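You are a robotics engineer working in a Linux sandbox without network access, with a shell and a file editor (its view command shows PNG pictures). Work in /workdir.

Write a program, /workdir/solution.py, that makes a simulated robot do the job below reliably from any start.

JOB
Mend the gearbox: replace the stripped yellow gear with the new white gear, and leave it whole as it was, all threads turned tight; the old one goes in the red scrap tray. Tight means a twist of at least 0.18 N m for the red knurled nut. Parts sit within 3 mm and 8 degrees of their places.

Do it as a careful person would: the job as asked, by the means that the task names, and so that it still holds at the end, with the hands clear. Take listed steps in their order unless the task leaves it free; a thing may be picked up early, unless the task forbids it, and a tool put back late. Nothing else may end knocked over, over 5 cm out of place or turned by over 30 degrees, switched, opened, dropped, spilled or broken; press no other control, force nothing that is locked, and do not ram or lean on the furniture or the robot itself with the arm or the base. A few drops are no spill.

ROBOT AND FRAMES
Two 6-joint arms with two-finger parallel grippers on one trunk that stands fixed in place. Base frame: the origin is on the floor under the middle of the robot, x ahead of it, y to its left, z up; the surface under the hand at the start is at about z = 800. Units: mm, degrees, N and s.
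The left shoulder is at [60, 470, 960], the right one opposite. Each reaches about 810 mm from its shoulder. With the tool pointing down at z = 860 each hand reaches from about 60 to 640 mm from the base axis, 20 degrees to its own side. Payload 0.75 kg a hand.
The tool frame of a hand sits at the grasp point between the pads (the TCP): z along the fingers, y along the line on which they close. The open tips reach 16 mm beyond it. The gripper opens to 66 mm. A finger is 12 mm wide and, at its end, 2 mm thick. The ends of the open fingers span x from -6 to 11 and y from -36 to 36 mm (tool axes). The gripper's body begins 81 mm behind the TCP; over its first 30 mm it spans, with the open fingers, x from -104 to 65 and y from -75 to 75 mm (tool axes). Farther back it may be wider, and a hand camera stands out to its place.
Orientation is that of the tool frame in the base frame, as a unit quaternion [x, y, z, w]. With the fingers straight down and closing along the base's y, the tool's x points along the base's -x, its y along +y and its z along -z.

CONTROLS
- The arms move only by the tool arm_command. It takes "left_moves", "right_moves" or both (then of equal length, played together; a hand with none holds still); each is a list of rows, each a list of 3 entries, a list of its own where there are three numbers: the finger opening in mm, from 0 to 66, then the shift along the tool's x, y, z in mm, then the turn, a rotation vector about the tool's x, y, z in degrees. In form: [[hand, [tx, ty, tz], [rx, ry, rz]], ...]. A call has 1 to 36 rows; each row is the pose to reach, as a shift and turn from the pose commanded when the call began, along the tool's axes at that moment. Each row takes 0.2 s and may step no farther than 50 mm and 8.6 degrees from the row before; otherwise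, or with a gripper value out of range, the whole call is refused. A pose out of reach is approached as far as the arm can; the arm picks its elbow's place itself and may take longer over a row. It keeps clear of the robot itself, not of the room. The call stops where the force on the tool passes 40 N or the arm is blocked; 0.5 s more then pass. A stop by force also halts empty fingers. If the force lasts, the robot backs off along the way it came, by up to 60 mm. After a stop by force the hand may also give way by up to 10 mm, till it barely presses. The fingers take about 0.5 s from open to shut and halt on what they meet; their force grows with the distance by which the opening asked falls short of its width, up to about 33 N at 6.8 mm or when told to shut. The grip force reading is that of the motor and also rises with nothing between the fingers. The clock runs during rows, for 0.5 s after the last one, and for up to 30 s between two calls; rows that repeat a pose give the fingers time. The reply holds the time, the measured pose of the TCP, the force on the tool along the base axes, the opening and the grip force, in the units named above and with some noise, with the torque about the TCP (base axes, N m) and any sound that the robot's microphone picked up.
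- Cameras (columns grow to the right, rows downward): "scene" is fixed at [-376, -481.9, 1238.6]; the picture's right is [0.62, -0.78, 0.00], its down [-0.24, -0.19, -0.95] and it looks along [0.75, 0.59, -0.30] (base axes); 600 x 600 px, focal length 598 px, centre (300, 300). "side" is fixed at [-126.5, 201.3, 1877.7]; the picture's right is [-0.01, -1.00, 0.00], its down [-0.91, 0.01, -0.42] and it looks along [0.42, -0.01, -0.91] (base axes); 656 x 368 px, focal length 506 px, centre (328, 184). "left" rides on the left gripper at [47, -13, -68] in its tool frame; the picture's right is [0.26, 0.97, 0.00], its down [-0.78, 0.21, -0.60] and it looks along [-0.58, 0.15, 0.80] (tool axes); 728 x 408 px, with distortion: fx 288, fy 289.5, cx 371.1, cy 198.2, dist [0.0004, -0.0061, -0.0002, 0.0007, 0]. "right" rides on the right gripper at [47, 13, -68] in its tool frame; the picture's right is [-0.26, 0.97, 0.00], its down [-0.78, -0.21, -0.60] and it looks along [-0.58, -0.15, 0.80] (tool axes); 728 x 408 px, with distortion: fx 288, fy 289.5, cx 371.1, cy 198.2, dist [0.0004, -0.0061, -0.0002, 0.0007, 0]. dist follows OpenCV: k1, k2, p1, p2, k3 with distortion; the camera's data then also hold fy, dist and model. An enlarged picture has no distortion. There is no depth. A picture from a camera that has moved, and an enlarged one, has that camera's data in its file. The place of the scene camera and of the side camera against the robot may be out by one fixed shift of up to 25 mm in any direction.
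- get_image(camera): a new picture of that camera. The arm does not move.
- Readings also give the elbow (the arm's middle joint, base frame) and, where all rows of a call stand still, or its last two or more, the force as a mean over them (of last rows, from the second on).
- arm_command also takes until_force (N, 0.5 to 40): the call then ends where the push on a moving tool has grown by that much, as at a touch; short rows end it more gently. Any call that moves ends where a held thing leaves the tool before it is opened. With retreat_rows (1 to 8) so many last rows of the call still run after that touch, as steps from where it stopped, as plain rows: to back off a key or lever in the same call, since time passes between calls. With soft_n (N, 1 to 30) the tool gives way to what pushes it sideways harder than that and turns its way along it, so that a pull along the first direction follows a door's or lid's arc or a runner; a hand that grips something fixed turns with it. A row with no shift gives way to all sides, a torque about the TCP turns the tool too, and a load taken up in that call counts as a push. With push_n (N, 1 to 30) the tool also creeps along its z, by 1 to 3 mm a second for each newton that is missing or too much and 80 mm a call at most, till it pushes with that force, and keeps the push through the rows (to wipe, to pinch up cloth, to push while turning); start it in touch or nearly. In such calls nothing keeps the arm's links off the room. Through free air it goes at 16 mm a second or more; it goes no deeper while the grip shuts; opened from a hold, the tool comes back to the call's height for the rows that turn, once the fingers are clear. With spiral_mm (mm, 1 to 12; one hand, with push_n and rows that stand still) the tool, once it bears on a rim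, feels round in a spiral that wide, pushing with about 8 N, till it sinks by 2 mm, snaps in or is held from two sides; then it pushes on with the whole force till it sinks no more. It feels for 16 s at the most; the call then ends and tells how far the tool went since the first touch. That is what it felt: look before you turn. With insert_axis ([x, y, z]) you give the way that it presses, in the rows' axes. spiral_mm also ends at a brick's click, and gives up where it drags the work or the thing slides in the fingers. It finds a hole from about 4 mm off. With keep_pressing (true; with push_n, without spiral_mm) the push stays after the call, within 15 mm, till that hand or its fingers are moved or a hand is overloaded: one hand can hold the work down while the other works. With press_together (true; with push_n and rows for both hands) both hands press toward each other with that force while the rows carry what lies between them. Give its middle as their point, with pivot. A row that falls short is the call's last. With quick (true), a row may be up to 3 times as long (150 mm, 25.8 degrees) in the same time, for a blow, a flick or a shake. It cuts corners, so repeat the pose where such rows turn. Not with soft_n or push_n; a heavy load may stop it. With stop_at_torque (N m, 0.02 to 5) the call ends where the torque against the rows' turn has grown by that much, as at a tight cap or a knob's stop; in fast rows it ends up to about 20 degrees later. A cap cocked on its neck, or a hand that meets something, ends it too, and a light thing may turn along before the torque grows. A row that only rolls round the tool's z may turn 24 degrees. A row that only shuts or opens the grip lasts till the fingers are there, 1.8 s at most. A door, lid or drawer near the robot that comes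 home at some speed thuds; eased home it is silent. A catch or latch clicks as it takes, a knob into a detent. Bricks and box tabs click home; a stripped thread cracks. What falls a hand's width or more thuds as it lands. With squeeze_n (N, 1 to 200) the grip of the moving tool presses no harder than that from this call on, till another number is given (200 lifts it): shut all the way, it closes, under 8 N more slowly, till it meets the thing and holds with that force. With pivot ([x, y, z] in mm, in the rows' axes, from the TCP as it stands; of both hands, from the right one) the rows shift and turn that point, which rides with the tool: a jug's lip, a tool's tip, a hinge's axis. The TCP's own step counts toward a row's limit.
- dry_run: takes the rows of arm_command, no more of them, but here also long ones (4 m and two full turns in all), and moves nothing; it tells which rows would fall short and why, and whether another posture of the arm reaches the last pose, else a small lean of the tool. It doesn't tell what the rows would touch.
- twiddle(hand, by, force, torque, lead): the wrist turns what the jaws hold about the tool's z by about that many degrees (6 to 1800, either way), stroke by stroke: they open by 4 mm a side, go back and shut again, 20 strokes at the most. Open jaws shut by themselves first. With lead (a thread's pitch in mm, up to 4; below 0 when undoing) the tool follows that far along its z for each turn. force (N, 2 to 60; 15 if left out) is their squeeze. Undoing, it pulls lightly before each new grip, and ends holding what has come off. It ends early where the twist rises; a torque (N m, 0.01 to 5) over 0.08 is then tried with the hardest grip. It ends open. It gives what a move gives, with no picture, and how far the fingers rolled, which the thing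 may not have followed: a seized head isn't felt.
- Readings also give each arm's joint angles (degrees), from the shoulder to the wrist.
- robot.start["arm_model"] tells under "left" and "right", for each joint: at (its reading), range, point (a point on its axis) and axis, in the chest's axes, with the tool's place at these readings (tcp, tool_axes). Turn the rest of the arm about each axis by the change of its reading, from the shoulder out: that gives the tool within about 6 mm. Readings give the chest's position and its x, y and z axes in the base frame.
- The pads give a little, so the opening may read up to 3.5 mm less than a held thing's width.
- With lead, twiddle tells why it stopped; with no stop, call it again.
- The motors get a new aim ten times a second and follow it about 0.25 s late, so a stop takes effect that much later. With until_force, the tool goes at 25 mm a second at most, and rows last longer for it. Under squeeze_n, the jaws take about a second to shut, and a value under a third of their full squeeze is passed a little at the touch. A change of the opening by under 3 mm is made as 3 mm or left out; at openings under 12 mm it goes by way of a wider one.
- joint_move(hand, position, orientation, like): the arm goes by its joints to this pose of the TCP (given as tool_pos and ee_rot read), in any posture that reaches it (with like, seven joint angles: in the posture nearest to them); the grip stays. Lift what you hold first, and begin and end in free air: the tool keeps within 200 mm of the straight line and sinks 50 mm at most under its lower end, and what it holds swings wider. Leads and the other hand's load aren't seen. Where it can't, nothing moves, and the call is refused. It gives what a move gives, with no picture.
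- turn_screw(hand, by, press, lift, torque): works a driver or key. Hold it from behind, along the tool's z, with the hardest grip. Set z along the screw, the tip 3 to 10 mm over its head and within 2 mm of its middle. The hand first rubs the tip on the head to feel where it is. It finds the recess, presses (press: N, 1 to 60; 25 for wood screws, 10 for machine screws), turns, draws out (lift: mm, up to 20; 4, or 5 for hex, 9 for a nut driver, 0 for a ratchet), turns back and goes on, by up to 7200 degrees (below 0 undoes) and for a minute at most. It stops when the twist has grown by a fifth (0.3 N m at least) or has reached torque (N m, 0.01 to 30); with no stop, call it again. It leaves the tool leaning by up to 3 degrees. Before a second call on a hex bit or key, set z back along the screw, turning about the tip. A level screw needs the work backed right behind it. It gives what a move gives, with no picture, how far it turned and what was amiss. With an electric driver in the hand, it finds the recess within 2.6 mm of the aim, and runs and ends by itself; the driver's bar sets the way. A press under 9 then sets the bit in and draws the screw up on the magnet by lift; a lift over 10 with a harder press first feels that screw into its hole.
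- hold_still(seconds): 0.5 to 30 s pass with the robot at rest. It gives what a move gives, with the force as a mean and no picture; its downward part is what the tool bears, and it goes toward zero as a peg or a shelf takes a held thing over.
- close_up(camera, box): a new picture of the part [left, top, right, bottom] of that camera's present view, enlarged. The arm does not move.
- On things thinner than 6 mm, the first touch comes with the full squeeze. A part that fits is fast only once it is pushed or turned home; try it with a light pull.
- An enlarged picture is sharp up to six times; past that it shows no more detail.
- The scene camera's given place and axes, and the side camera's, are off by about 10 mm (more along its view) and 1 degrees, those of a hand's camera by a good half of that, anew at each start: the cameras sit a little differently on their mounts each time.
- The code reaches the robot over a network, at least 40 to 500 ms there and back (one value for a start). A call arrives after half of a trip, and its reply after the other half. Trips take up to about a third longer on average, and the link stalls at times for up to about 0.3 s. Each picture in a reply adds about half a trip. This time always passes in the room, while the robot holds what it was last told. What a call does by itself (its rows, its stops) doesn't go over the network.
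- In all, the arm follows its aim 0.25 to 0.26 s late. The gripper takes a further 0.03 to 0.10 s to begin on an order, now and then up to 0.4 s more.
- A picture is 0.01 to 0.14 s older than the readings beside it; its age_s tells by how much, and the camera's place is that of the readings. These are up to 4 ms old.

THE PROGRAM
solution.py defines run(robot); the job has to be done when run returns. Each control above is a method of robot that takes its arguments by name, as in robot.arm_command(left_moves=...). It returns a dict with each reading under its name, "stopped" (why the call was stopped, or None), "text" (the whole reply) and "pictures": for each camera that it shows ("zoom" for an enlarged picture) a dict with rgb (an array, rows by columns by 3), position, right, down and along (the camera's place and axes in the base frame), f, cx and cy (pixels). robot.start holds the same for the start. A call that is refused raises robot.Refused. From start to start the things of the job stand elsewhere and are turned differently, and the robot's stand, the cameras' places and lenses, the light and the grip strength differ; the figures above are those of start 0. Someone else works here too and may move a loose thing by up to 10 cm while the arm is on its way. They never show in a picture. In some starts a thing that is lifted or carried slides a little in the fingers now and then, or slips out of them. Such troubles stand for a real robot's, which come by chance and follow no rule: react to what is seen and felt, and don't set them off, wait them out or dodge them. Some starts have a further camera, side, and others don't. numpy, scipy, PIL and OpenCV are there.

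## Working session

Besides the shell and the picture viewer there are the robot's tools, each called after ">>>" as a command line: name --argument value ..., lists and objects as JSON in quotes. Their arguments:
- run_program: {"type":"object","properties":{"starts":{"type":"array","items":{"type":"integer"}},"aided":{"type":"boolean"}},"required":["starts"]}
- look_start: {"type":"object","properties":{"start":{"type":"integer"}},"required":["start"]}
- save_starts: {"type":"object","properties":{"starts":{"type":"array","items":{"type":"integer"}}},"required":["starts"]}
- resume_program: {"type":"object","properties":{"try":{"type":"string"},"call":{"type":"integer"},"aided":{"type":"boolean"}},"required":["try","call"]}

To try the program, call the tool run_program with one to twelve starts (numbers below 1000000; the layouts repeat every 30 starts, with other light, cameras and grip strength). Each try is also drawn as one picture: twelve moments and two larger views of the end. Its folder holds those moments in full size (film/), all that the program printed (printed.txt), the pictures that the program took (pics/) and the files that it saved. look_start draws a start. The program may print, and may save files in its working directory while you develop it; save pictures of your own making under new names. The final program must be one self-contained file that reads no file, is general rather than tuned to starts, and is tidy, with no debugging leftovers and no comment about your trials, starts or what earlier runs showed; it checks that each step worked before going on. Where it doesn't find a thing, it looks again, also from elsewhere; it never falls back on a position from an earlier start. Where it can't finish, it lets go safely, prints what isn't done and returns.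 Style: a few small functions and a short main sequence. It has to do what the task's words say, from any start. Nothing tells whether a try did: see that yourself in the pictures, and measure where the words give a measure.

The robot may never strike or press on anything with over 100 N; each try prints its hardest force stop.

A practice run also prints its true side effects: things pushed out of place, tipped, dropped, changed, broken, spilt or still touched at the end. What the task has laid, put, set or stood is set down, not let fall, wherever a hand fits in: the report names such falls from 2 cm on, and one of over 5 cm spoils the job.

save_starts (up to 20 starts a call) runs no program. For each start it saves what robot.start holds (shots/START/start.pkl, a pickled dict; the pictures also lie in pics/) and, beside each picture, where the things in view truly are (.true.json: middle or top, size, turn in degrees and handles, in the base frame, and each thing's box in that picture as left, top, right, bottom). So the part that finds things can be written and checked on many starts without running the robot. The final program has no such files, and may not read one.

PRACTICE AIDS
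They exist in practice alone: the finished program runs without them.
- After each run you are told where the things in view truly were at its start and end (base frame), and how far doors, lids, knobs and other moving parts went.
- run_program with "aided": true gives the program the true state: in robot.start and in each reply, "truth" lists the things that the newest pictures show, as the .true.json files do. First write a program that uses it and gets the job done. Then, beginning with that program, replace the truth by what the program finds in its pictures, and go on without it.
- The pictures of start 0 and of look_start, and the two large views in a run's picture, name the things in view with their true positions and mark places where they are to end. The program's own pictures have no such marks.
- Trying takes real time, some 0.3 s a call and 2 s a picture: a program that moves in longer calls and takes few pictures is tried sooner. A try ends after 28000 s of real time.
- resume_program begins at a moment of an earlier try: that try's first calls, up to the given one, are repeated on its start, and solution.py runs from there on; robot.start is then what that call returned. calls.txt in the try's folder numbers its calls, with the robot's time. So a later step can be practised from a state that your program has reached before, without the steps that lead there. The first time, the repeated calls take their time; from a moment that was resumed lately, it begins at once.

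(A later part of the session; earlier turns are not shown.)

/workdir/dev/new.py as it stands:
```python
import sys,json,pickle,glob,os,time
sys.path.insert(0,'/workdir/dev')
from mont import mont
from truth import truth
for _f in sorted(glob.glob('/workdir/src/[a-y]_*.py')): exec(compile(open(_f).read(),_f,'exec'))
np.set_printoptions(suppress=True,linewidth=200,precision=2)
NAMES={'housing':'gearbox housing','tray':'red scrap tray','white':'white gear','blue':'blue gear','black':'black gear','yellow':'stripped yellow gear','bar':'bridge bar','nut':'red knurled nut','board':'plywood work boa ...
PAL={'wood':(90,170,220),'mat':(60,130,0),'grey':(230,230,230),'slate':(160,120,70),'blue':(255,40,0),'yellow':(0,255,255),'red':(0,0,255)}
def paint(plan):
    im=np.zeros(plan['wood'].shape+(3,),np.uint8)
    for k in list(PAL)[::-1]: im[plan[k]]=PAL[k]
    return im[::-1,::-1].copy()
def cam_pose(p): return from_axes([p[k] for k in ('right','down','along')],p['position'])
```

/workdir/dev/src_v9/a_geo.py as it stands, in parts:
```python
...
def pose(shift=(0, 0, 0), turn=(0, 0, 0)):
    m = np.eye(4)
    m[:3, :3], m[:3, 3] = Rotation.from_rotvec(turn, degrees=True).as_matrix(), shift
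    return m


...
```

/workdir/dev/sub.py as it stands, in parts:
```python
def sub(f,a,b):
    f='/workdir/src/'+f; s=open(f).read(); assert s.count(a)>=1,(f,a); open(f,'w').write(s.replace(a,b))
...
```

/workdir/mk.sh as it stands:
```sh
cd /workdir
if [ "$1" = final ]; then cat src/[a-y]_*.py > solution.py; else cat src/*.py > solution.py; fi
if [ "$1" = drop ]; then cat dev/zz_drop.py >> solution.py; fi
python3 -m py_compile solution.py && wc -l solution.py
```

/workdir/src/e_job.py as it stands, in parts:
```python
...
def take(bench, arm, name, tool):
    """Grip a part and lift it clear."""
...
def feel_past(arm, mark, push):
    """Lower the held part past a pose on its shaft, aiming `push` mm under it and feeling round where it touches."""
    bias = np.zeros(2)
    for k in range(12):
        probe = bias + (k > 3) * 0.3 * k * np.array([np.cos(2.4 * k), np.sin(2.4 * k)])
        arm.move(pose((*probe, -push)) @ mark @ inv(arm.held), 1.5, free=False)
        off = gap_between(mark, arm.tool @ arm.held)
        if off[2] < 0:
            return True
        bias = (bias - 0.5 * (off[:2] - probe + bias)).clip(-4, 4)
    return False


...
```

```bash
cd /workdir; awk '$1>=238 && $1<=340' runs/027_start117/log.txt | cut -c1-140 | head -90
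```

```text
238   release -> (372.2 -62.2 861.0 y-69.7 t0.5)
241   find -> box 0.84 (368.8 -32.6 808.6 y-84.4 t0.2) d[-0.2  0.3 -0.4]
241   level -> right lean [-0.2 -1.7 -1. ] rise -0.3
242   find -> blue 0.86 (372.3 -62.1 861.1 y-59.6 t0.0) d[ 0.2 -0.1 -0.9]
242   check_mounted -> blue -0.9  
242  done: refit the blue gear
242  take bar left tool (462.7 122.3 822.4 y87.2 t10.0) 
247   spots grey 0.80[462 122  88]
247   find -> bar 1.00 (462.6 125.6 807.7 y-91.8 t0.3) d[0.6 3.6 2.7]
249   spots grey 0.93[462 122  88]
249   find -> bar 0.92 (462.7 122.9 805.5 y-92.8 t0.9) d[ 0.7  0.9 -2.3]
254   reach_round -> part (462.7 122.9 805.5 y-92.8 t0.0) tool (463.1 122.1 825.2 y87.3 t10.1) 
256   move err [-0.9  1.3 -5.2  0.3  0.3 -0. ] F[ 5.6 -4.6 -2. ] M-0.03 w21.6 slack 83
258  take -> F[ 0.  -0.9 -0.8] M0.03 w21.6
258  slip_on bar
261   find -> bar 0.92 (369.8 -34.0 918.1 y5.5 t0.5) d[-1.1  0.1  2.2]
261   held bar (4.7 0.2 16.9 y-179.9 t10.2) change [ 0.7  0.2 -2.4 -0.   0.2 -0.1]
261   find -> box 0.83 (363.8 -26.5 811.9 y-83.6 t0.6) d[-5.3  5.6  2.9]
261   level -> left lean [-2.6 -0.   1.8] rise -2.7
267   feel_past off [ 0.2  0.6 11.1 -0.  -0.3  0.1]
268    touch [-0.2 -0.7  3.8 -0.5 -0.3  0.1] F[-3.3  6.3 -1.9] M0.02 w21.6
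269    touch [ 0.   0.3  2.5 -0.2 -0.1  0.2] F[-5.6  7.5 -3.8] M0.02 w21.6
270    touch [ 1.7 -2.3  6.4 -1.  -0.6  0.3] F[ 4.1 -6.1  0.9] M0.00 w21.6
271    touch [-0.7 -0.  -4.5 -0.3 -0.3  0.1] F[-0.7 -1.2 -5.3] M0.01 w21.6
271   feel_past -> True
271   feel_past off [-0.7 -0.   5.  -0.3 -0.3  0.1]
272    touch [ 1.6 -1.9  5.8 -0.9 -0.7  0.1] F[-1.  -0.3 -0.2] M-0.02 w21.6
273    touch [-0.6 -0.1  1.3 -0.5 -0.3 -0. ] F[ 2.8 -3.8 -0.9] M-0.02 w21.6
274    touch [-0.5 -0.2  2.2 -0.5 -0.1 -0. ] F[ 1.4 -1.5 -2. ] M-0.02 w21.6
275    touch [-0.  -0.8  4.  -0.6 -0.2 -0. ] F[ 1.7 -3.2 -0.7] M0.01 w21.6
276    touch [-0.4  0.1  1.  -0.3 -0.4 -0. ] F[ 3.5 -5.9 -1.5] M-0.03 w21.6
277    touch [ 0.4 -0.6  4.5 -0.6 -0.4 -0.1] F[-3.1  6.5 -1.5] M0.02 w21.6
278    touch [-0.5  0.   4.1 -0.8 -0.5 -0.1] F[-4.4  5.5 -5.6] M0.00 w21.6
279    touch [-0.5  0.1  6.7 -0.6 -0.6  0. ] F[-5.9  9.3 -3.5] M-0.04 w21.6
280    touch [ 1.6 -0.8  4.5 -0.9 -0.3 -0.1] F[ 4.1 -6.8  1.1] M0.06 w21.6
281    touch [-0.6  0.1  4.7 -1.3 -0.9 -0.2] F[-2.5  1.4 -5.6] M-0.01 w21.6
282    touch [-0.4 -0.3  6.  -0.7 -0.3  0.1] F[-5.   9.3 -1.7] M0.01 w21.6
283    touch [-0.7  0.4  0.2 -0.7 -0.4 -0.3] F[ 0.   0.4 -5.5] M-0.10 w21.6
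283   feel_past -> False
284   move err [ 1.2 -0.9  7.3 -0.5 -0.5 -0.2] F[ 1.3 -1.9  0.7] M-0.02 w21.6 slack 24
284   set_down bar ground (462.9 137.5 809.0 y-92.7 t0.0)
286    find -> bar 0.96 (460.2 136.2 924.8 y-2.7 t0.8) d[-0.3  0.  -0. ]
286    held bar (5.0 0.2 16.9 y-179.7 t9.9) change [ 0.3  0.  -0.   0.1 -0.2  0.2]
289    move err [ 0.8 -1.3  2.1 -0.2 -0.4 -0.2] F[ 1.4 -0.4 -1.2] M-0.05 w21.6 slack 94
290    release -> (463.3 135.6 807.1 y-92.9 t0.3)
292    spots grey 0.86[464 138  86]
292    find -> bar 0.92 (464.5 135.2 802.4 y-93.0 t1.5) d[ 0.5 -2.8 -6.6]
292   MISSING None [('slip_on', 1094)]
292  take bar left tool (464.4 134.3 819.7 y87.0 t10.0) 
294   spots grey 0.81[464 134  88]
294   find -> bar 1.00 (464.0 137.1 805.5 y-92.0 t0.2) d[-0.   3.1  3.2]
296   spots grey 0.88[464 134  86]
296   find -> bar 0.92 (464.1 135.8 803.3 y-92.9 t1.1) d[ 0.1  1.8 -2.2]
301   reach_round -> part (464.1 135.8 803.3 y-92.9 t0.0) tool (464.0 133.7 822.2 y86.9 t10.1) 
303   move err [-0.4  1.2 -4.7  0.5  0.3 -0.2] F[ 0.7 -1.3 -1.7] M-0.00 w21.5 slack 87
304  take -> F[ 0.6 -1.  -1.7] M0.01 w21.5
304  slip_on bar
307   find -> bar 0.94 (361.5 -29.1 920.7 y6.3 t1.0) d[-1.1 -0.   1.5]
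307   held bar (6.0 0.1 16.5 y179.9 t9.6) change [ 0.8  0.1 -1.7  0.  -0.7  0.1]
307   find -> box 0.86 (363.4 -27.2 809.0 y-83.5 t0.1) d[-0.1  0.5  0. ]
307   level -> left lean [-2.6 -0.1  1.8] rise -2.7
311   feel_past off [ 0.7 -1.   6.7 -0.2 -0.2 -0.2]
312    touch [-0.2 -0.7 -0.9 -0.2 -0.   0.3] F[ 1.  -1.3 -1.7] M-0.00 w21.5
312   feel_past -> True
312   feel_past off [-0.2 -0.7  8.6 -0.2 -0.   0.3]
313    touch [-0.3  0.3 -0.2  0.   0.1  0.3] F[-2.9  6.4 -1.4] M-0.02 w21.5
313   feel_past -> True
314   move err [ 0.2 -0.1  3.  -0.1 -0.2 -0. ] F[-2.   3.5 -1.4] M-0.07 w21.5 slack 30
315   release -> (364.4 -28.2 881.2 y-83.5 t0.5)
318   find -> box 0.89 (363.7 -29.1 805.5 y-83.6 t0.7) d[ 0.3 -1.7 -3.5]
318   level -> left lean [-2.2  0.4  1.8] rise 0.7
318   find -> bar 0.86 (363.7 -26.8 881.6 y-83.4 t0.0) d[-0.3  0.8  0.6]
318   check_mounted -> bar 0.6  
318  done: refit the bar
318  take nut right tool (309.4 -381.9 822.6 y-122.3 t0.0) 
323   spots red 1.24[ 308 -382    0] 0.74[ 348 -284    0] 0.52[ 396 -288    0]
324   find -> nut 0.86 (308.0 -381.9 802.1 y132.7 t0.1) d[0.  0.1 1. ]
326   spots red 1.26[ 308 -382    0] 0.76[ 348 -286    0] 0.49[ 394 -288    0]
327   find -> nut 0.91 (308.1 -382.5 801.1 y117.7 t0.1) d[ 0.1 -0.5 -0.9]
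333   reach_round -> part (308.1 -382.5 801.1 y117.7 t0.0) tool (307.7 -381.4 822.9 y-121.9 t0.1) 
335   move err [-0.5 -0.3  0.3  0.  -0.3  0.2] F[-0.6  0.2  0.2] M0.07 w25.2 slack 317
335  take -> F[-0.6  0.2  0.2] M0.07 w25.2
335  slip_on nut
339   find -> nut 0.95 (366.6 -28.5 914.5 y171.1 t0.9) d[ 0.   0.9 -0.8]
339   held nut (0.7 -0.1 22.6 y120.1 t0.1) change [-0.9 -0.1  0.8  0.1 -0.3 -0.3]
339   find -> box 0.99 (369.0 -31.8 809.1 y-83.8 t0.3) d[ 5.  -4.2  0.1]
339   level -> right lean [ 0.  -1.7 -1. ] rise -0.4
340   feel_past off [-0.7  0.3  4.9 -0.2 -0.1 -0.1]
```

```bash
cd /workdir; export OMP_NUM_THREADS=1; cat > /tmp/e1.py <<'E'
import sys; sys.path.insert(0,'dev')
from sub import *
sub('e_job.py','''pose((*probe, -push)) @''','''pose((*probe, -push - 0.35 * k)) @''')
sub('e_job.py','''aiming `push` mm under it and feeling round where it touches''','''aiming at least `push` mm under it and feeling round at a touch''')
E
python3 /tmp/e1.py; rm -rf dev/src_v10; cp -r src dev/src_v10; sh mk.sh
```

```text
1366 solution.py
```

>>> run_program --starts '[121,122,123,124,126,128,131,132,134,136,140,142]'

```text
start 121: the program ran to its end; ended at 947 s after 358 calls; force stops 0; side effects: none; picture: runs/028_start121/film.png
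truly, at the start (base frame, mm): gearbox housing middle [398.0, 47.0, 854.0], turned -85.0 degrees; black gear middle [395.0, 77.0, 853.0], turned -85.0 degrees; white gear middle [433.0, 236.0, 818.0], turned 9.0 degrees; blue gear middle [401.0, 17.0, 871.0], turned -85.0 degrees; bridge bar middle [398.0, 47.0, 886.0], turned -85.0 degrees; red knurled nut middle [398.0, 47.0, 898.0], turned -85.0 degrees; stripped yellow gear middle [398.0, 47.0, 862.0], turned -85.0 degrees; scrap top [403.0, -142.0, 813.0], turned -91.0 degrees; red scrap tray middle [403.0, -142.0, 820.0], turned -91.0 degrees; plywood work board middle [387.0, 99.0, 804.0], turned -91.0 degrees; blue motor shaft middle [640.0, 214.0, 835.0], turned to 0.0 degrees (shut 0.0, open 360.0); big cardboard offcut middle [595.0, 419.0, 802.0], turned -88.0 degrees; blue turntable motor middle [657.0, 228.0, 817.0], turned 38.0 degrees; super glue tube middle [599.0, -198.0, 805.0], turned 118.0 degrees; black cross connector middle [628.0, -62.0, 810.0], turned -74.0 degrees; super glue tube cap middle [626.0, -184.0, 806.0], turned 118.0 degrees
truly, at the end (base frame, mm): gearbox housing middle [398.0, 46.0, 854.0], turned -86.0 degrees; black gear middle [396.0, 76.0, 853.0], turned -86.0 degrees; white gear middle [398.0, 47.0, 862.0], turned 125.0 degrees; blue gear middle [401.0, 16.0, 871.0], turned -86.0 degrees; bridge bar middle [398.0, 46.0, 886.0], turned -86.0 degrees; red knurled nut middle [398.0, 46.0, 898.0], turned -90.0 degrees; stripped yellow gear middle [416.0, -148.0, 822.0], turned -166.0 degrees; scrap top [403.0, -142.0, 813.0], turned -91.0 degrees; gearbox leaflet middle [391.0, 638.0, 933.0], turned -93.0 degrees; red scrap tray middle [403.0, -142.0, 820.0], turned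 -91.0 degrees
truly, parts that move: blue motor shaft turns from 0 (shut) to 360 (open) degrees: 0 at the start, 0 to 0 on the way, 0 at the end; right turn button turns from 0 (shut) to 90 (open) degrees: -0 at the start, -0 to -0 on the way, -0 at the end
358  calls 358 pictures 102 real 1253 s cpu 114

start 122: the program ran to its end; ended at 855 s after 345 calls; force stops 0; side effects: none; picture: runs/028_start122/film.png
truly, at the start (base frame, mm): gearbox housing middle [361.0, -99.0, 854.0], turned -82.0 degrees; black gear middle [357.0, -70.0, 853.0], turned -82.0 degrees; white gear middle [309.0, 131.0, 818.0], turned 42.0 degrees; blue gear middle [365.0, -129.0, 871.0], turned -82.0 degrees; bridge bar middle [361.0, -99.0, 886.0], turned -82.0 degrees; red knurled nut middle [361.0, -99.0, 898.0], turned -82.0 degrees; stripped yellow gear middle [361.0, -99.0, 862.0], turned -82.0 degrees; scrap top [359.0, -337.0, 813.0], turned -88.0 degrees; red scrap tray middle [359.0, -337.0, 820.0], turned -88.0 degrees; plywood work board middle [330.0, -97.0, 804.0], turned -88.0 degrees; super glue tube middle [549.0, -348.0, 805.0], turned 118.0 degrees; black cross connector middle [578.0, -212.0, 810.0], turned -74.0 degrees; super glue tube cap middle [576.0, -334.0, 806.0], turned 118.0 degrees; blue motor shaft middle [590.0, 64.0, 835.0], turned to 0.0 degrees (shut 0.0, open 360.0); blue turntable motor middle [607.0, 77.0, 817.0], turned 38.0 degrees; pencil middle [575.0, -475.0, 804.0], turned -76.0 degrees
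truly, at the end (base frame, mm): gearbox housing middle [361.0, -99.0, 854.0], turned -83.0 degrees; black gear middle [357.0, -70.0, 853.0], turned -83.0 degrees; white gear middle [361.0, -99.0, 862.0], turned 127.0 degrees; blue gear middle [365.0, -129.0, 871.0], turned -83.0 degrees; bridge bar middle [361.0, -99.0, 886.0], turned -82.0 degrees; red knurled nut middle [361.0, -99.0, 898.0], turned -143.0 degrees; stripped yellow gear middle [358.0, -337.0, 822.0], turned -133.0 degrees; scrap top [359.0, -336.0, 813.0], turned -88.0 degrees; gearbox leaflet middle [320.0, 491.0, 933.0], turned -89.0 degrees; red scrap tray middle [359.0, -336.0, 820.0], turned -88.0 degrees; big cardboard offcut middle [545.0, 269.0, 802.0], turned -88.0 degrees; plywood work board middle [330.0, -97.0, 804.0], turned -88.0 degrees; super glue tube middle [549.0, -348.0, 805.0], turned 118.0 degrees
truly, parts that move: blue motor shaft turns from 0 (shut) to 360 (open) degrees: 0 at the start, 0 to 0 on the way, 0 at the end; right turn button turns from 0 (shut) to 90 (open) degrees: -0 at the start, -0 to -0 on the way, -0 at the end
254   MISSING None [('take', 1016), ('reach_round', 1008)]
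345  calls 345 pictures 102 real 1160 s cpu 107

start 123: the program ran to its end; ended at 873 s after 376 calls; force stops 0; side effects: none; picture: runs/028_start123/film.png
truly, at the start (base frame, mm): gearbox housing middle [393.0, 42.0, 854.0], turned -64.0 degrees; black gear middle [381.0, 70.0, 853.0], turned -64.0 degrees; white gear middle [317.0, 246.0, 818.0], turned -169.0 degrees; blue gear middle [406.0, 15.0, 871.0], turned -64.0 degrees; bridge bar middle [393.0, 42.0, 886.0], turned -64.0 degrees; red knurled nut middle [393.0, 42.0, 898.0], turned -64.0 degrees; stripped yellow gear middle [393.0, 42.0, 862.0], turned -64.0 degrees; scrap top [398.0, -180.0, 813.0], turned -91.0 degrees; plywood work board middle [382.0, 61.0, 804.0], turned -91.0 degrees; red scrap tray middle [398.0, -180.0, 820.0], turned -91.0 degrees; blue motor shaft middle [640.0, 164.0, 835.0], turned to 0.0 degrees (shut 0.0, open 360.0); blue turntable motor middle [657.0, 178.0, 817.0], turned 38.0 degrees; big cardboard offcut middle [595.0, 369.0, 802.0], turned -88.0 degrees; black cross connector middle [628.0, -112.0, 810.0], turned -74.0 degrees; super glue tube middle [599.0, -248.0, 805.0], turned 118.0 degrees; cardboard disc middle [699.0, 51.0, 804.0], turned -90.0 degrees
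truly, at the end (base frame, mm): gearbox housing middle [394.0, 42.0, 854.0], turned -65.0 degrees; black gear middle [381.0, 69.0, 853.0], turned -65.0 degrees; white gear middle [394.0, 42.0, 862.0], turned 145.0 degrees; blue gear middle [407.0, 15.0, 871.0], turned -64.0 degrees; bridge bar middle [394.0, 41.0, 886.0], turned -65.0 degrees; red knurled nut middle [394.0, 42.0, 898.0], turned -174.0 degrees; stripped yellow gear middle [391.0, -177.0, 822.0], turned -71.0 degrees; scrap top [398.0, -180.0, 813.0], turned -91.0 degrees; gearbox leaflet middle [380.0, 599.0, 933.0], turned -92.0 degrees; red scrap tray middle [398.0, -180.0, 820.0], turned -91.0 degrees
truly, parts that move: blue motor shaft turns from 0 (shut) to 360 (open) degrees: 0 at the start, 0 to 0 on the way, 0 at the end; right turn button turns from 0 (shut) to 90 (open) degrees: -0 at the start, -0 to -0 on the way, -0 at the end
376  calls 376 pictures 100 real 1178 s cpu 107

start 124: the program ran to its end; ended at 860 s after 349 calls; force stops 0; side effects: none; picture: runs/028_start124/film.png
truly, at the start (base frame, mm): gearbox housing middle [465.0, -139.0, 854.0], turned -91.0 degrees; black gear middle [466.0, -109.0, 853.0], turned -91.0 degrees; white gear middle [432.0, 29.0, 818.0], turned -15.0 degrees; blue gear middle [465.0, -169.0, 871.0], turned -91.0 degrees; bridge bar middle [465.0, -139.0, 886.0], turned -91.0 degrees; red knurled nut middle [465.0, -139.0, 898.0], turned -91.0 degrees; stripped yellow gear middle [465.0, -139.0, 862.0], turned -91.0 degrees; scrap top [452.0, -357.0, 813.0], turned -88.0 degrees; plywood work board middle [426.0, -118.0, 804.0], turned -88.0 degrees; red scrap tray middle [452.0, -357.0, 820.0], turned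 -88.0 degrees; blue motor shaft middle [690.0, 64.0, 835.0], turned to 0.0 degrees (shut 0.0, open 360.0); super glue tube middle [649.0, -348.0, 805.0], turned 118.0 degrees; blue turntable motor middle [707.0, 77.0, 817.0], turned 38.0 degrees; super glue tube cap middle [676.0, -334.0, 806.0], turned 118.0 degrees; pencil middle [675.0, -475.0, 804.0], turned -76.0 degrees; big cardboard offcut middle [645.0, 269.0, 802.0], turned -88.0 degrees
truly, at the end (base frame, mm): gearbox housing middle [466.0, -138.0, 854.0], turned -91.0 degrees; black gear middle [466.0, -108.0, 853.0], turned -91.0 degrees; white gear middle [466.0, -139.0, 862.0], turned 30.0 degrees; blue gear middle [465.0, -168.0, 871.0], turned -121.0 degrees; bridge bar middle [466.0, -138.0, 886.0], turned -91.0 degrees; red knurled nut middle [466.0, -138.0, 898.0], turned -149.0 degrees; stripped yellow gear middle [450.0, -352.0, 822.0], turned -131.0 degrees; scrap top [452.0, -358.0, 813.0], turned -88.0 degrees; gearbox leaflet middle [428.0, 504.0, 933.0], turned -93.0 degrees; red scrap tray middle [452.0, -358.0, 820.0], turned -88.0 degrees
truly, parts that move: blue motor shaft turns from 0 (shut) to 360 (open) degrees: 0 at the start, 0 to 0 on the way, 0 at the end
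349  calls 349 pictures 100 real 1223 s cpu 108

start 126: the program ran to its end; ended at 778 s after 337 calls; force stops 0; side effects: none; picture: runs/028_start126/film.png
truly, at the start (base frame, mm): gearbox housing middle [307.0, -191.0, 854.0], turned -77.0 degrees; black gear middle [301.0, -161.0, 853.0], turned -77.0 degrees; white gear middle [299.0, 76.0, 818.0], turned 95.0 degrees; blue gear middle [314.0, -220.0, 871.0], turned -77.0 degrees; bridge bar middle [307.0, -191.0, 886.0], turned -77.0 degrees; red knurled nut middle [307.0, -191.0, 898.0], turned -77.0 degrees; stripped yellow gear middle [307.0, -191.0, 862.0], turned -77.0 degrees; scrap top [343.0, -350.0, 813.0], turned -92.0 degrees; plywood work board middle [331.0, -110.0, 804.0], turned -92.0 degrees; red scrap tray middle [343.0, -350.0, 820.0], turned -92.0 degrees; blue motor shaft middle [590.0, 64.0, 835.0], turned to 0.0 degrees (shut 0.0, open 360.0); super glue tube middle [549.0, -348.0, 805.0], turned 118.0 degrees; pencil middle [575.0, -475.0, 804.0], turned -76.0 degrees; blue turntable motor middle [607.0, 77.0, 817.0], turned 38.0 degrees; super glue tube cap middle [576.0, -334.0, 806.0], turned 118.0 degrees; small cardboard offcut middle [541.0, -609.0, 802.0], turned 1.0 degrees
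truly, at the end (base frame, mm): gearbox housing middle [308.0, -190.0, 854.0], turned -77.0 degrees; black gear middle [302.0, -161.0, 853.0], turned -77.0 degrees; white gear middle [309.0, -190.0, 862.0], turned 133.0 degrees; blue gear middle [315.0, -219.0, 871.0], turned -107.0 degrees; bridge bar middle [309.0, -190.0, 886.0], turned -77.0 degrees; red knurled nut middle [308.0, -190.0, 898.0], turned -45.0 degrees; stripped yellow gear middle [351.0, -355.0, 822.0], turned 165.0 degrees; scrap top [344.0, -350.0, 813.0], turned -92.0 degrees; gearbox leaflet middle [334.0, 492.0, 933.0], turned -92.0 degrees; red scrap tray middle [344.0, -350.0, 820.0], turned -92.0 degrees; big cardboard offcut middle [545.0, 269.0, 802.0], turned -88.0 degrees; plywood work board middle [331.0, -109.0, 804.0], turned -92.0 degrees; super glue tube middle [549.0, -348.0, 805.0], turned 118.0 degrees
truly, parts that move: blue motor shaft turns from 0 (shut) to 360 (open) degrees: 0 at the start, 0 to 0 on the way, 0 at the end
337  calls 337 pictures 100 real 1129 s cpu 105

start 128: the program ran to its end; ended at 873 s after 374 calls; force stops 0; side effects: none; picture: runs/028_start128/film.png
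truly, at the start (base frame, mm): gearbox housing middle [341.0, -28.0, 854.0], turned -93.0 degrees; black gear middle [342.0, 2.0, 853.0], turned -93.0 degrees; white gear middle [352.0, 131.0, 818.0], turned -37.0 degrees; blue gear middle [339.0, -58.0, 871.0], turned -93.0 degrees; bridge bar middle [341.0, -28.0, 886.0], turned -93.0 degrees; red knurled nut middle [341.0, -28.0, 898.0], turned -93.0 degrees; stripped yellow gear middle [341.0, -28.0, 862.0], turned -93.0 degrees; scrap top [404.0, -271.0, 813.0], turned -88.0 degrees; red scrap tray middle [404.0, -271.0, 820.0], turned -88.0 degrees; plywood work board middle [376.0, -31.0, 804.0], turned -88.0 degrees; super glue tube middle [599.0, -298.0, 805.0], turned 118.0 degrees; super glue tube cap middle [626.0, -284.0, 806.0], turned 118.0 degrees; black cross connector middle [628.0, -162.0, 810.0], turned -74.0 degrees; blue motor shaft middle [640.0, 114.0, 835.0], turned to 0.0 degrees (shut 0.0, open 360.0); pencil middle [625.0, -425.0, 804.0], turned -76.0 degrees; blue turntable motor middle [657.0, 127.0, 817.0], turned 38.0 degrees
truly, at the end (base frame, mm): gearbox housing middle [336.0, -28.0, 854.0], turned -89.0 degrees; black gear middle [336.0, 2.0, 853.0], turned -89.0 degrees; white gear middle [336.0, -28.0, 862.0], turned 180.0 degrees; blue gear middle [337.0, -58.0, 871.0], turned -90.0 degrees; bridge bar middle [337.0, -28.0, 886.0], turned -90.0 degrees; red knurled nut middle [336.0, -28.0, 898.0], turned -108.0 degrees; stripped yellow gear middle [416.0, -274.0, 822.0], turned -166.0 degrees; scrap top [404.0, -271.0, 813.0], turned -88.0 degrees; gearbox leaflet middle [380.0, 545.0, 933.0], turned -89.0 degrees; red scrap tray middle [404.0, -271.0, 820.0], turned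 -88.0 degrees
truly, parts that move: blue motor shaft turns from 0 (shut) to 360 (open) degrees: 0 at the start, 0 to 0 on the way, 0 at the end
374  calls 374 pictures 100 real 1153 s cpu 109

start 131: the program ran to its end; ended at 831 s after 356 calls; force stops 0; side effects: none; picture: runs/028_start131/film.png
truly, at the start (base frame, mm): gearbox housing middle [393.0, -74.0, 854.0], turned -100.0 degrees; black gear middle [398.0, -45.0, 853.0], turned -100.0 degrees; white gear middle [369.0, 185.0, 818.0], turned 43.0 degrees; blue gear middle [388.0, -104.0, 871.0], turned -100.0 degrees; bridge bar middle [393.0, -74.0, 886.0], turned -100.0 degrees; red knurled nut middle [393.0, -74.0, 898.0], turned -100.0 degrees; stripped yellow gear middle [393.0, -74.0, 862.0], turned -100.0 degrees; scrap top [409.0, -261.0, 813.0], turned -90.0 degrees; plywood work board middle [389.0, -21.0, 804.0], turned -90.0 degrees; red scrap tray middle [409.0, -261.0, 820.0], turned -90.0 degrees; blue motor shaft middle [640.0, 114.0, 835.0], turned to 0.0 degrees (shut 0.0, open 360.0); blue turntable motor middle [657.0, 127.0, 817.0], turned 38.0 degrees; big cardboard offcut middle [595.0, 319.0, 802.0], turned -88.0 degrees; cardboard disc middle [699.0, 1.0, 804.0], turned -90.0 degrees; black cross connector middle [628.0, -162.0, 810.0], turned -74.0 degrees
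truly, at the end (base frame, mm): gearbox housing middle [394.0, -73.0, 854.0], turned -100.0 degrees; black gear middle [399.0, -44.0, 853.0], turned -100.0 degrees; white gear middle [394.0, -74.0, 862.0], turned 147.0 degrees; blue gear middle [389.0, -103.0, 871.0], turned -90.0 degrees; bridge bar middle [395.0, -73.0, 886.0], turned -100.0 degrees; red knurled nut middle [394.0, -73.0, 898.0], turned -115.0 degrees; stripped yellow gear middle [419.0, -265.0, 822.0], turned -167.0 degrees; scrap top [409.0, -261.0, 813.0], turned -90.0 degrees; gearbox leaflet middle [366.0, 545.0, 933.0], turned -91.0 degrees; red scrap tray middle [409.0, -261.0, 820.0], turned -90.0 degrees
truly, parts that move: blue motor shaft turns from 0 (shut) to 360 (open) degrees: 0 at the start, 0 to 0 on the way, 0 at the end; glue stick in the gun slides from 0 (shut) to 72 (open) mm: 0 at the start, 0 to 0 on the way, 0 at the end; right turn button turns from 0 (shut) to 90 (open) degrees: -0 at the start, -0 to -0 on the way, -0 at the end
356  calls 356 pictures 100 real 1137 s cpu 103

start 132: the program ran to its end; ended at 919 s after 358 calls; force stops 0; side effects: none; picture: runs/028_start132/film.png
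truly, at the start (base frame, mm): gearbox housing middle [343.0, -57.0, 854.0], turned -106.0 degrees; black gear middle [351.0, -28.0, 853.0], turned -106.0 degrees; white gear middle [305.0, 145.0, 818.0], turned 18.0 degrees; blue gear middle [335.0, -86.0, 871.0], turned -106.0 degrees; bridge bar middle [343.0, -57.0, 886.0], turned -106.0 degrees; red knurled nut middle [343.0, -57.0, 898.0], turned -106.0 degrees; stripped yellow gear middle [343.0, -57.0, 862.0], turned -106.0 degrees; scrap top [339.0, -268.0, 813.0], turned -91.0 degrees; plywood work board middle [323.0, -27.0, 804.0], turned -91.0 degrees; blue motor shaft middle [590.0, 114.0, 835.0], turned to 0.0 degrees (shut 0.0, open 360.0); red scrap tray middle [339.0, -268.0, 820.0], turned -91.0 degrees; blue turntable motor middle [607.0, 127.0, 817.0], turned 38.0 degrees; cardboard disc middle [649.0, 1.0, 804.0], turned -90.0 degrees; big cardboard offcut middle [545.0, 319.0, 802.0], turned -88.0 degrees; black cross connector middle [578.0, -162.0, 810.0], turned -74.0 degrees; super glue tube middle [549.0, -298.0, 805.0], turned 118.0 degrees
truly, at the end (base frame, mm): gearbox housing middle [343.0, -57.0, 854.0], turned -106.0 degrees; black gear middle [352.0, -28.0, 853.0], turned -106.0 degrees; white gear middle [343.0, -56.0, 862.0], turned 73.0 degrees; blue gear middle [335.0, -85.0, 871.0], turned -76.0 degrees; bridge bar middle [344.0, -56.0, 886.0], turned -106.0 degrees; red knurled nut middle [343.0, -57.0, 898.0], turned -163.0 degrees; stripped yellow gear middle [347.0, -269.0, 822.0], turned 165.0 degrees; scrap top [339.0, -267.0, 813.0], turned -91.0 degrees; gearbox leaflet middle [338.0, 538.0, 933.0], turned -91.0 degrees; red scrap tray middle [339.0, -267.0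, 820.0], turned -91.0 degrees; big cardboard offcut middle [545.0, 319.0, 802.0], turned -88.0 degrees
truly, parts that move: blue motor shaft turns from 0 (shut) to 360 (open) degrees: 0 at the start, 0 to 0 on the way, 0 at the end
358  calls 358 pictures 100 real 1189 s cpu 109

start 134: the program ran to its end; ended at 851 s after 356 calls; force stops 0; side effects: none; picture: runs/028_start134/film.png
truly, at the start (base frame, mm): gearbox housing middle [324.0, -61.0, 854.0], turned -68.0 degrees; black gear middle [313.0, -33.0, 853.0], turned -68.0 degrees; white gear middle [380.0, 144.0, 818.0], turned -21.0 degrees; blue gear middle [335.0, -89.0, 871.0], turned -68.0 degrees; bridge bar middle [324.0, -61.0, 886.0], turned -68.0 degrees; red knurled nut middle [324.0, -61.0, 898.0], turned -68.0 degrees; stripped yellow gear middle [324.0, -61.0, 862.0], turned -68.0 degrees; scrap top [346.0, -234.0, 813.0], turned -92.0 degrees; plywood work board middle [334.0, 6.0, 804.0], turned -92.0 degrees; red scrap tray middle [346.0, -234.0, 820.0], turned -92.0 degrees; blue motor shaft middle [590.0, 114.0, 835.0], turned to 0.0 degrees (shut 0.0, open 360.0); blue turntable motor middle [607.0, 127.0, 817.0], turned 38.0 degrees; cardboard disc middle [649.0, 1.0, 804.0], turned -90.0 degrees; big cardboard offcut middle [545.0, 319.0, 802.0], turned -88.0 degrees; black cross connector middle [578.0, -162.0, 810.0], turned -74.0 degrees; super glue tube middle [549.0, -298.0, 805.0], turned 118.0 degrees
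truly, at the end (base frame, mm): gearbox housing middle [323.0, -61.0, 854.0], turned -67.0 degrees; black gear middle [311.0, -33.0, 853.0], turned -67.0 degrees; white gear middle [323.0, -61.0, 862.0], turned -36.0 degrees; blue gear middle [335.0, -88.0, 871.0], turned -67.0 degrees; bridge bar middle [323.0, -61.0, 886.0], turned -67.0 degrees; red knurled nut middle [323.0, -61.0, 898.0], turned -36.0 degrees; stripped yellow gear middle [352.0, -234.0, 822.0], turned -138.0 degrees; scrap top [347.0, -234.0, 813.0], turned -92.0 degrees; gearbox leaflet middle [335.0, 546.0, 933.0], turned -91.0 degrees; red scrap tray middle [347.0, -234.0, 820.0], turned -92.0 degrees; big cardboard offcut middle [545.0, 319.0, 802.0], turned -88.0 degrees
truly, parts that move: blue motor shaft turns from 0 (shut) to 360 (open) degrees: 0 at the start, 0 to 0 on the way, 0 at the end; glue stick in the gun slides from 0 (shut) to 72 (open) mm: 0 at the start, 0 to 0 on the way, 0 at the end
356  calls 356 pictures 100 real 1134 s cpu 105

start 136: the program ran to its end; ended at 74 s after 25 calls; force stops 0; side effects: none; picture: runs/028_start136/film.png
truly, at the start (base frame, mm): gearbox housing middle [391.0, -62.0, 854.0], turned -118.0 degrees; black gear middle [406.0, -35.0, 853.0], turned -118.0 degrees; white gear middle [343.0, 182.0, 818.0], turned 104.0 degrees; blue gear middle [377.0, -88.0, 871.0], turned -118.0 degrees; bridge bar middle [391.0, -62.0, 886.0], turned -118.0 degrees; red knurled nut middle [391.0, -62.0, 898.0], turned -118.0 degrees; stripped yellow gear middle [391.0, -62.0, 862.0], turned -118.0 degrees; scrap top [405.0, -240.0, 813.0], turned -90.0 degrees; plywood work board middle [385.0, 0.0, 804.0], turned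 -90.0 degrees; red scrap tray middle [405.0, -240.0, 820.0], turned -90.0 degrees; super glue tube middle [599.0, -298.0, 805.0], turned 118.0 degrees; blue motor shaft middle [640.0, 114.0, 835.0], turned to 0.0 degrees (shut 0.0, open 360.0); black cross connector middle [628.0, -162.0, 810.0], turned -74.0 degrees; super glue tube cap middle [626.0, -284.0, 806.0], turned 118.0 degrees; blue turntable motor middle [657.0, 127.0, 817.0], turned 38.0 degrees; pencil middle [625.0, -425.0, 804.0], turned -76.0 degrees
truly, at the end (base frame, mm): gearbox housing middle [391.0, -62.0, 854.0], turned -118.0 degrees; black gear middle [406.0, -35.0, 853.0], turned -118.0 degrees; white gear middle [343.0, 182.0, 818.0], turned 104.0 degrees; blue gear middle [377.0, -88.0, 871.0], turned -118.0 degrees; bridge bar middle [391.0, -62.0, 886.0], turned -118.0 degrees; red knurled nut middle [391.0, -62.0, 898.0], turned -118.0 degrees; stripped yellow gear middle [391.0, -62.0, 862.0], turned -118.0 degrees; scrap top [405.0, -240.0, 813.0], turned -90.0 degrees; gearbox leaflet middle [387.0, 550.0, 933.0], turned -89.0 degrees; red scrap tray middle [405.0, -240.0, 820.0], turned -90.0 degrees
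truly, parts that move: blue motor shaft turns from 0 (shut) to 360 (open) degrees: 0 at the start, 0 to 0 on the way, 0 at the end
 23  stopped: the right camera does not show its fingers. Not done: find the parts; undo the nut; put the nut 
 25  calls 25 pictures 8 real 128 s cpu 19

start 140: the program ran to its end; ended at 933 s after 373 calls; force stops 0; side effects: none; picture: runs/028_start140/film.png
truly, at the start (base frame, mm): gearbox housing middle [391.0, 4.0, 854.0], turned -95.0 degrees; black gear middle [394.0, 33.0, 853.0], turned -95.0 degrees; white gear middle [415.0, 146.0, 818.0], turned -98.0 degrees; blue gear middle [389.0, -26.0, 871.0], turned -95.0 degrees; bridge bar middle [391.0, 4.0, 886.0], turned -95.0 degrees; red knurled nut middle [391.0, 4.0, 898.0], turned -95.0 degrees; stripped yellow gear middle [391.0, 4.0, 862.0], turned -95.0 degrees; scrap top [404.0, -190.0, 813.0], turned -89.0 degrees; red scrap tray middle [404.0, -190.0, 820.0], turned -89.0 degrees; plywood work board middle [380.0, 49.0, 804.0], turned -89.0 degrees; super glue tube middle [599.0, -248.0, 805.0], turned 118.0 degrees; blue motor shaft middle [640.0, 164.0, 835.0], turned to 0.0 degrees (shut 0.0, open 360.0); super glue tube cap middle [626.0, -234.0, 806.0], turned 118.0 degrees; black cross connector middle [628.0, -112.0, 810.0], turned -74.0 degrees; blue turntable motor middle [657.0, 177.0, 817.0], turned 38.0 degrees; pencil middle [625.0, -375.0, 804.0], turned -76.0 degrees
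truly, at the end (base frame, mm): gearbox housing middle [389.0, 4.0, 854.0], turned -96.0 degrees; black gear middle [393.0, 34.0, 853.0], turned -96.0 degrees; white gear middle [389.0, 4.0, 862.0], turned -125.0 degrees; blue gear middle [386.0, -26.0, 871.0], turned -96.0 degrees; bridge bar middle [390.0, 4.0, 886.0], turned -96.0 degrees; red knurled nut middle [389.0, 4.0, 898.0], turned 142.0 degrees; stripped yellow gear middle [408.0, -190.0, 822.0], turned -133.0 degrees; scrap top [404.0, -190.0, 813.0], turned -89.0 degrees; gearbox leaflet middle [390.0, 602.0, 933.0], turned -88.0 degrees; red scrap tray middle [404.0, -190.0, 820.0], turned -89.0 degrees
truly, parts that move: blue motor shaft turns from 0 (shut) to 360 (open) degrees: 0 at the start, 0 to 0 on the way, 0 at the end; glue stick in the gun slides from 0 (shut) to 72 (open) mm: 0 at the start, 0 to 0 on the way, 0 at the end
373  calls 373 pictures 100 real 1164 s cpu 107

start 142: the program ran to its end; ended at 853 s after 355 calls; force stops 0; side effects: none; picture: runs/028_start142/film.png
truly, at the start (base frame, mm): gearbox housing middle [343.0, -88.0, 854.0], turned -78.0 degrees; black gear middle [337.0, -59.0, 853.0], turned -78.0 degrees; white gear middle [302.0, 179.0, 818.0], turned -39.0 degrees; blue gear middle [349.0, -117.0, 871.0], turned -78.0 degrees; bridge bar middle [343.0, -88.0, 886.0], turned -78.0 degrees; red knurled nut middle [343.0, -88.0, 898.0], turned -78.0 degrees; stripped yellow gear middle [343.0, -88.0, 862.0], turned -78.0 degrees; scrap top [469.0, -94.0, 813.0], turned 91.0 degrees; plywood work board middle [374.0, -29.0, 804.0], turned -89.0 degrees; red scrap tray middle [469.0, -94.0, 820.0], turned 91.0 degrees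; blue motor shaft middle [640.0, 114.0, 835.0], turned to 0.0 degrees (shut 0.0, open 360.0); blue turntable motor middle [657.0, 127.0, 817.0], turned 38.0 degrees; big cardboard offcut middle [595.0, 319.0, 802.0], turned -88.0 degrees; super glue tube middle [599.0, -298.0, 805.0], turned 118.0 degrees; black cross connector middle [628.0, -162.0, 810.0], turned -74.0 degrees; cardboard disc middle [699.0, 1.0, 804.0], turned -90.0 degrees
truly, at the end (base frame, mm): gearbox housing middle [343.0, -88.0, 854.0], turned -78.0 degrees; black gear middle [337.0, -58.0, 853.0], turned -78.0 degrees; white gear middle [344.0, -87.0, 862.0], turned 132.0 degrees; blue gear middle [350.0, -117.0, 871.0], turned -78.0 degrees; bridge bar middle [344.0, -87.0, 886.0], turned -78.0 degrees; red knurled nut middle [343.0, -88.0, 898.0], turned -17.0 degrees; stripped yellow gear middle [470.0, -94.0, 822.0], turned -133.0 degrees; scrap top [468.0, -94.0, 813.0], turned 91.0 degrees; gearbox leaflet middle [383.0, 523.0, 933.0], turned -88.0 degrees
truly, parts that move: blue motor shaft turns from 0 (shut) to 360 (open) degrees: 0 at the start, 0 to 0 on the way, 0 at the end
355  calls 355 pictures 100 real 1151 s cpu 104
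```

```bash
cd /workdir; export OMP_NUM_THREADS=1; cut -c1-150 runs/028_start136/log.txt; python3 dev/replay.py 28 136 9 23 | tail -1; for f in runs/02[4-8]_start*/log.txt; do grep -h "find -> box .* 10[5-9][0-9]\.[0-9] y" $f | head -3; done | awk '{print $5}' | sort | uniq -c | tr '\n' ' '
```

```text
  9  find -> box 0.99 (247.9 168.5 1058.8 y164.7 t10.3) d[ -1.8  -2.2 -10.5]
  9  spots wood 0.77[384 -12  88]
  9  candidates -> housing 0.56[376 -74  61]
 12  spots slate 0.53[392 -70  63]
 12  find -> box 0.93 (392.8 -71.3 813.9 y-119.8 t2.4) d[ 0.8 -1.3  4.9]
 12  level -> left lean [-0.9  2.2  0. ] rise -2.4
 12  look_at -> housing True (386.6 -66.1 809.0 y-119.8 t0.0) 
 14  spots slate 0.55[376 -64  58]
 14  find -> box 0.89 (384.0 -66.4 808.2 y-120.0 t0.4) d[ 8.  -2.4 -0.8]
 14  level -> left lean [-0.5  2.4  0. ] rise -1.0
 14  align -> left yaw 0.9 housing (387.1 -65.4 809.0 y-118.9 t0.0) 
 23  find -> box 0.57 (251.5 -168.5 1078.0 y-165.0 t10.4) d[0.6 0.2 7.4]
 23  find -> box 0.82 (249.0 -170.1 1079.0 y-162.3 t28.3) d[-0.9  0.1  6.1]
 23  find -> box 0.76 (251.5 -168.9 1075.9 y-164.3 t6.2) d[2.4 0.3 5.9]
 23  stopped: the right camera does not show its fingers. Not done: find the parts; undo the nut; put the nut aside; put the bar aside; put the blue g
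 25  calls 25 pictures 8 real 128 s cpu 19
diverged at 23
      1 0.57       1 0.82       1 0.85       1 0.87       1 0.89       1 0.90       2 0.91       3 0.92       4 0.93      12 0.94      11 0.95      11 0.96      14 0.97      44 0.98      13 0.99       2 1.00 
```

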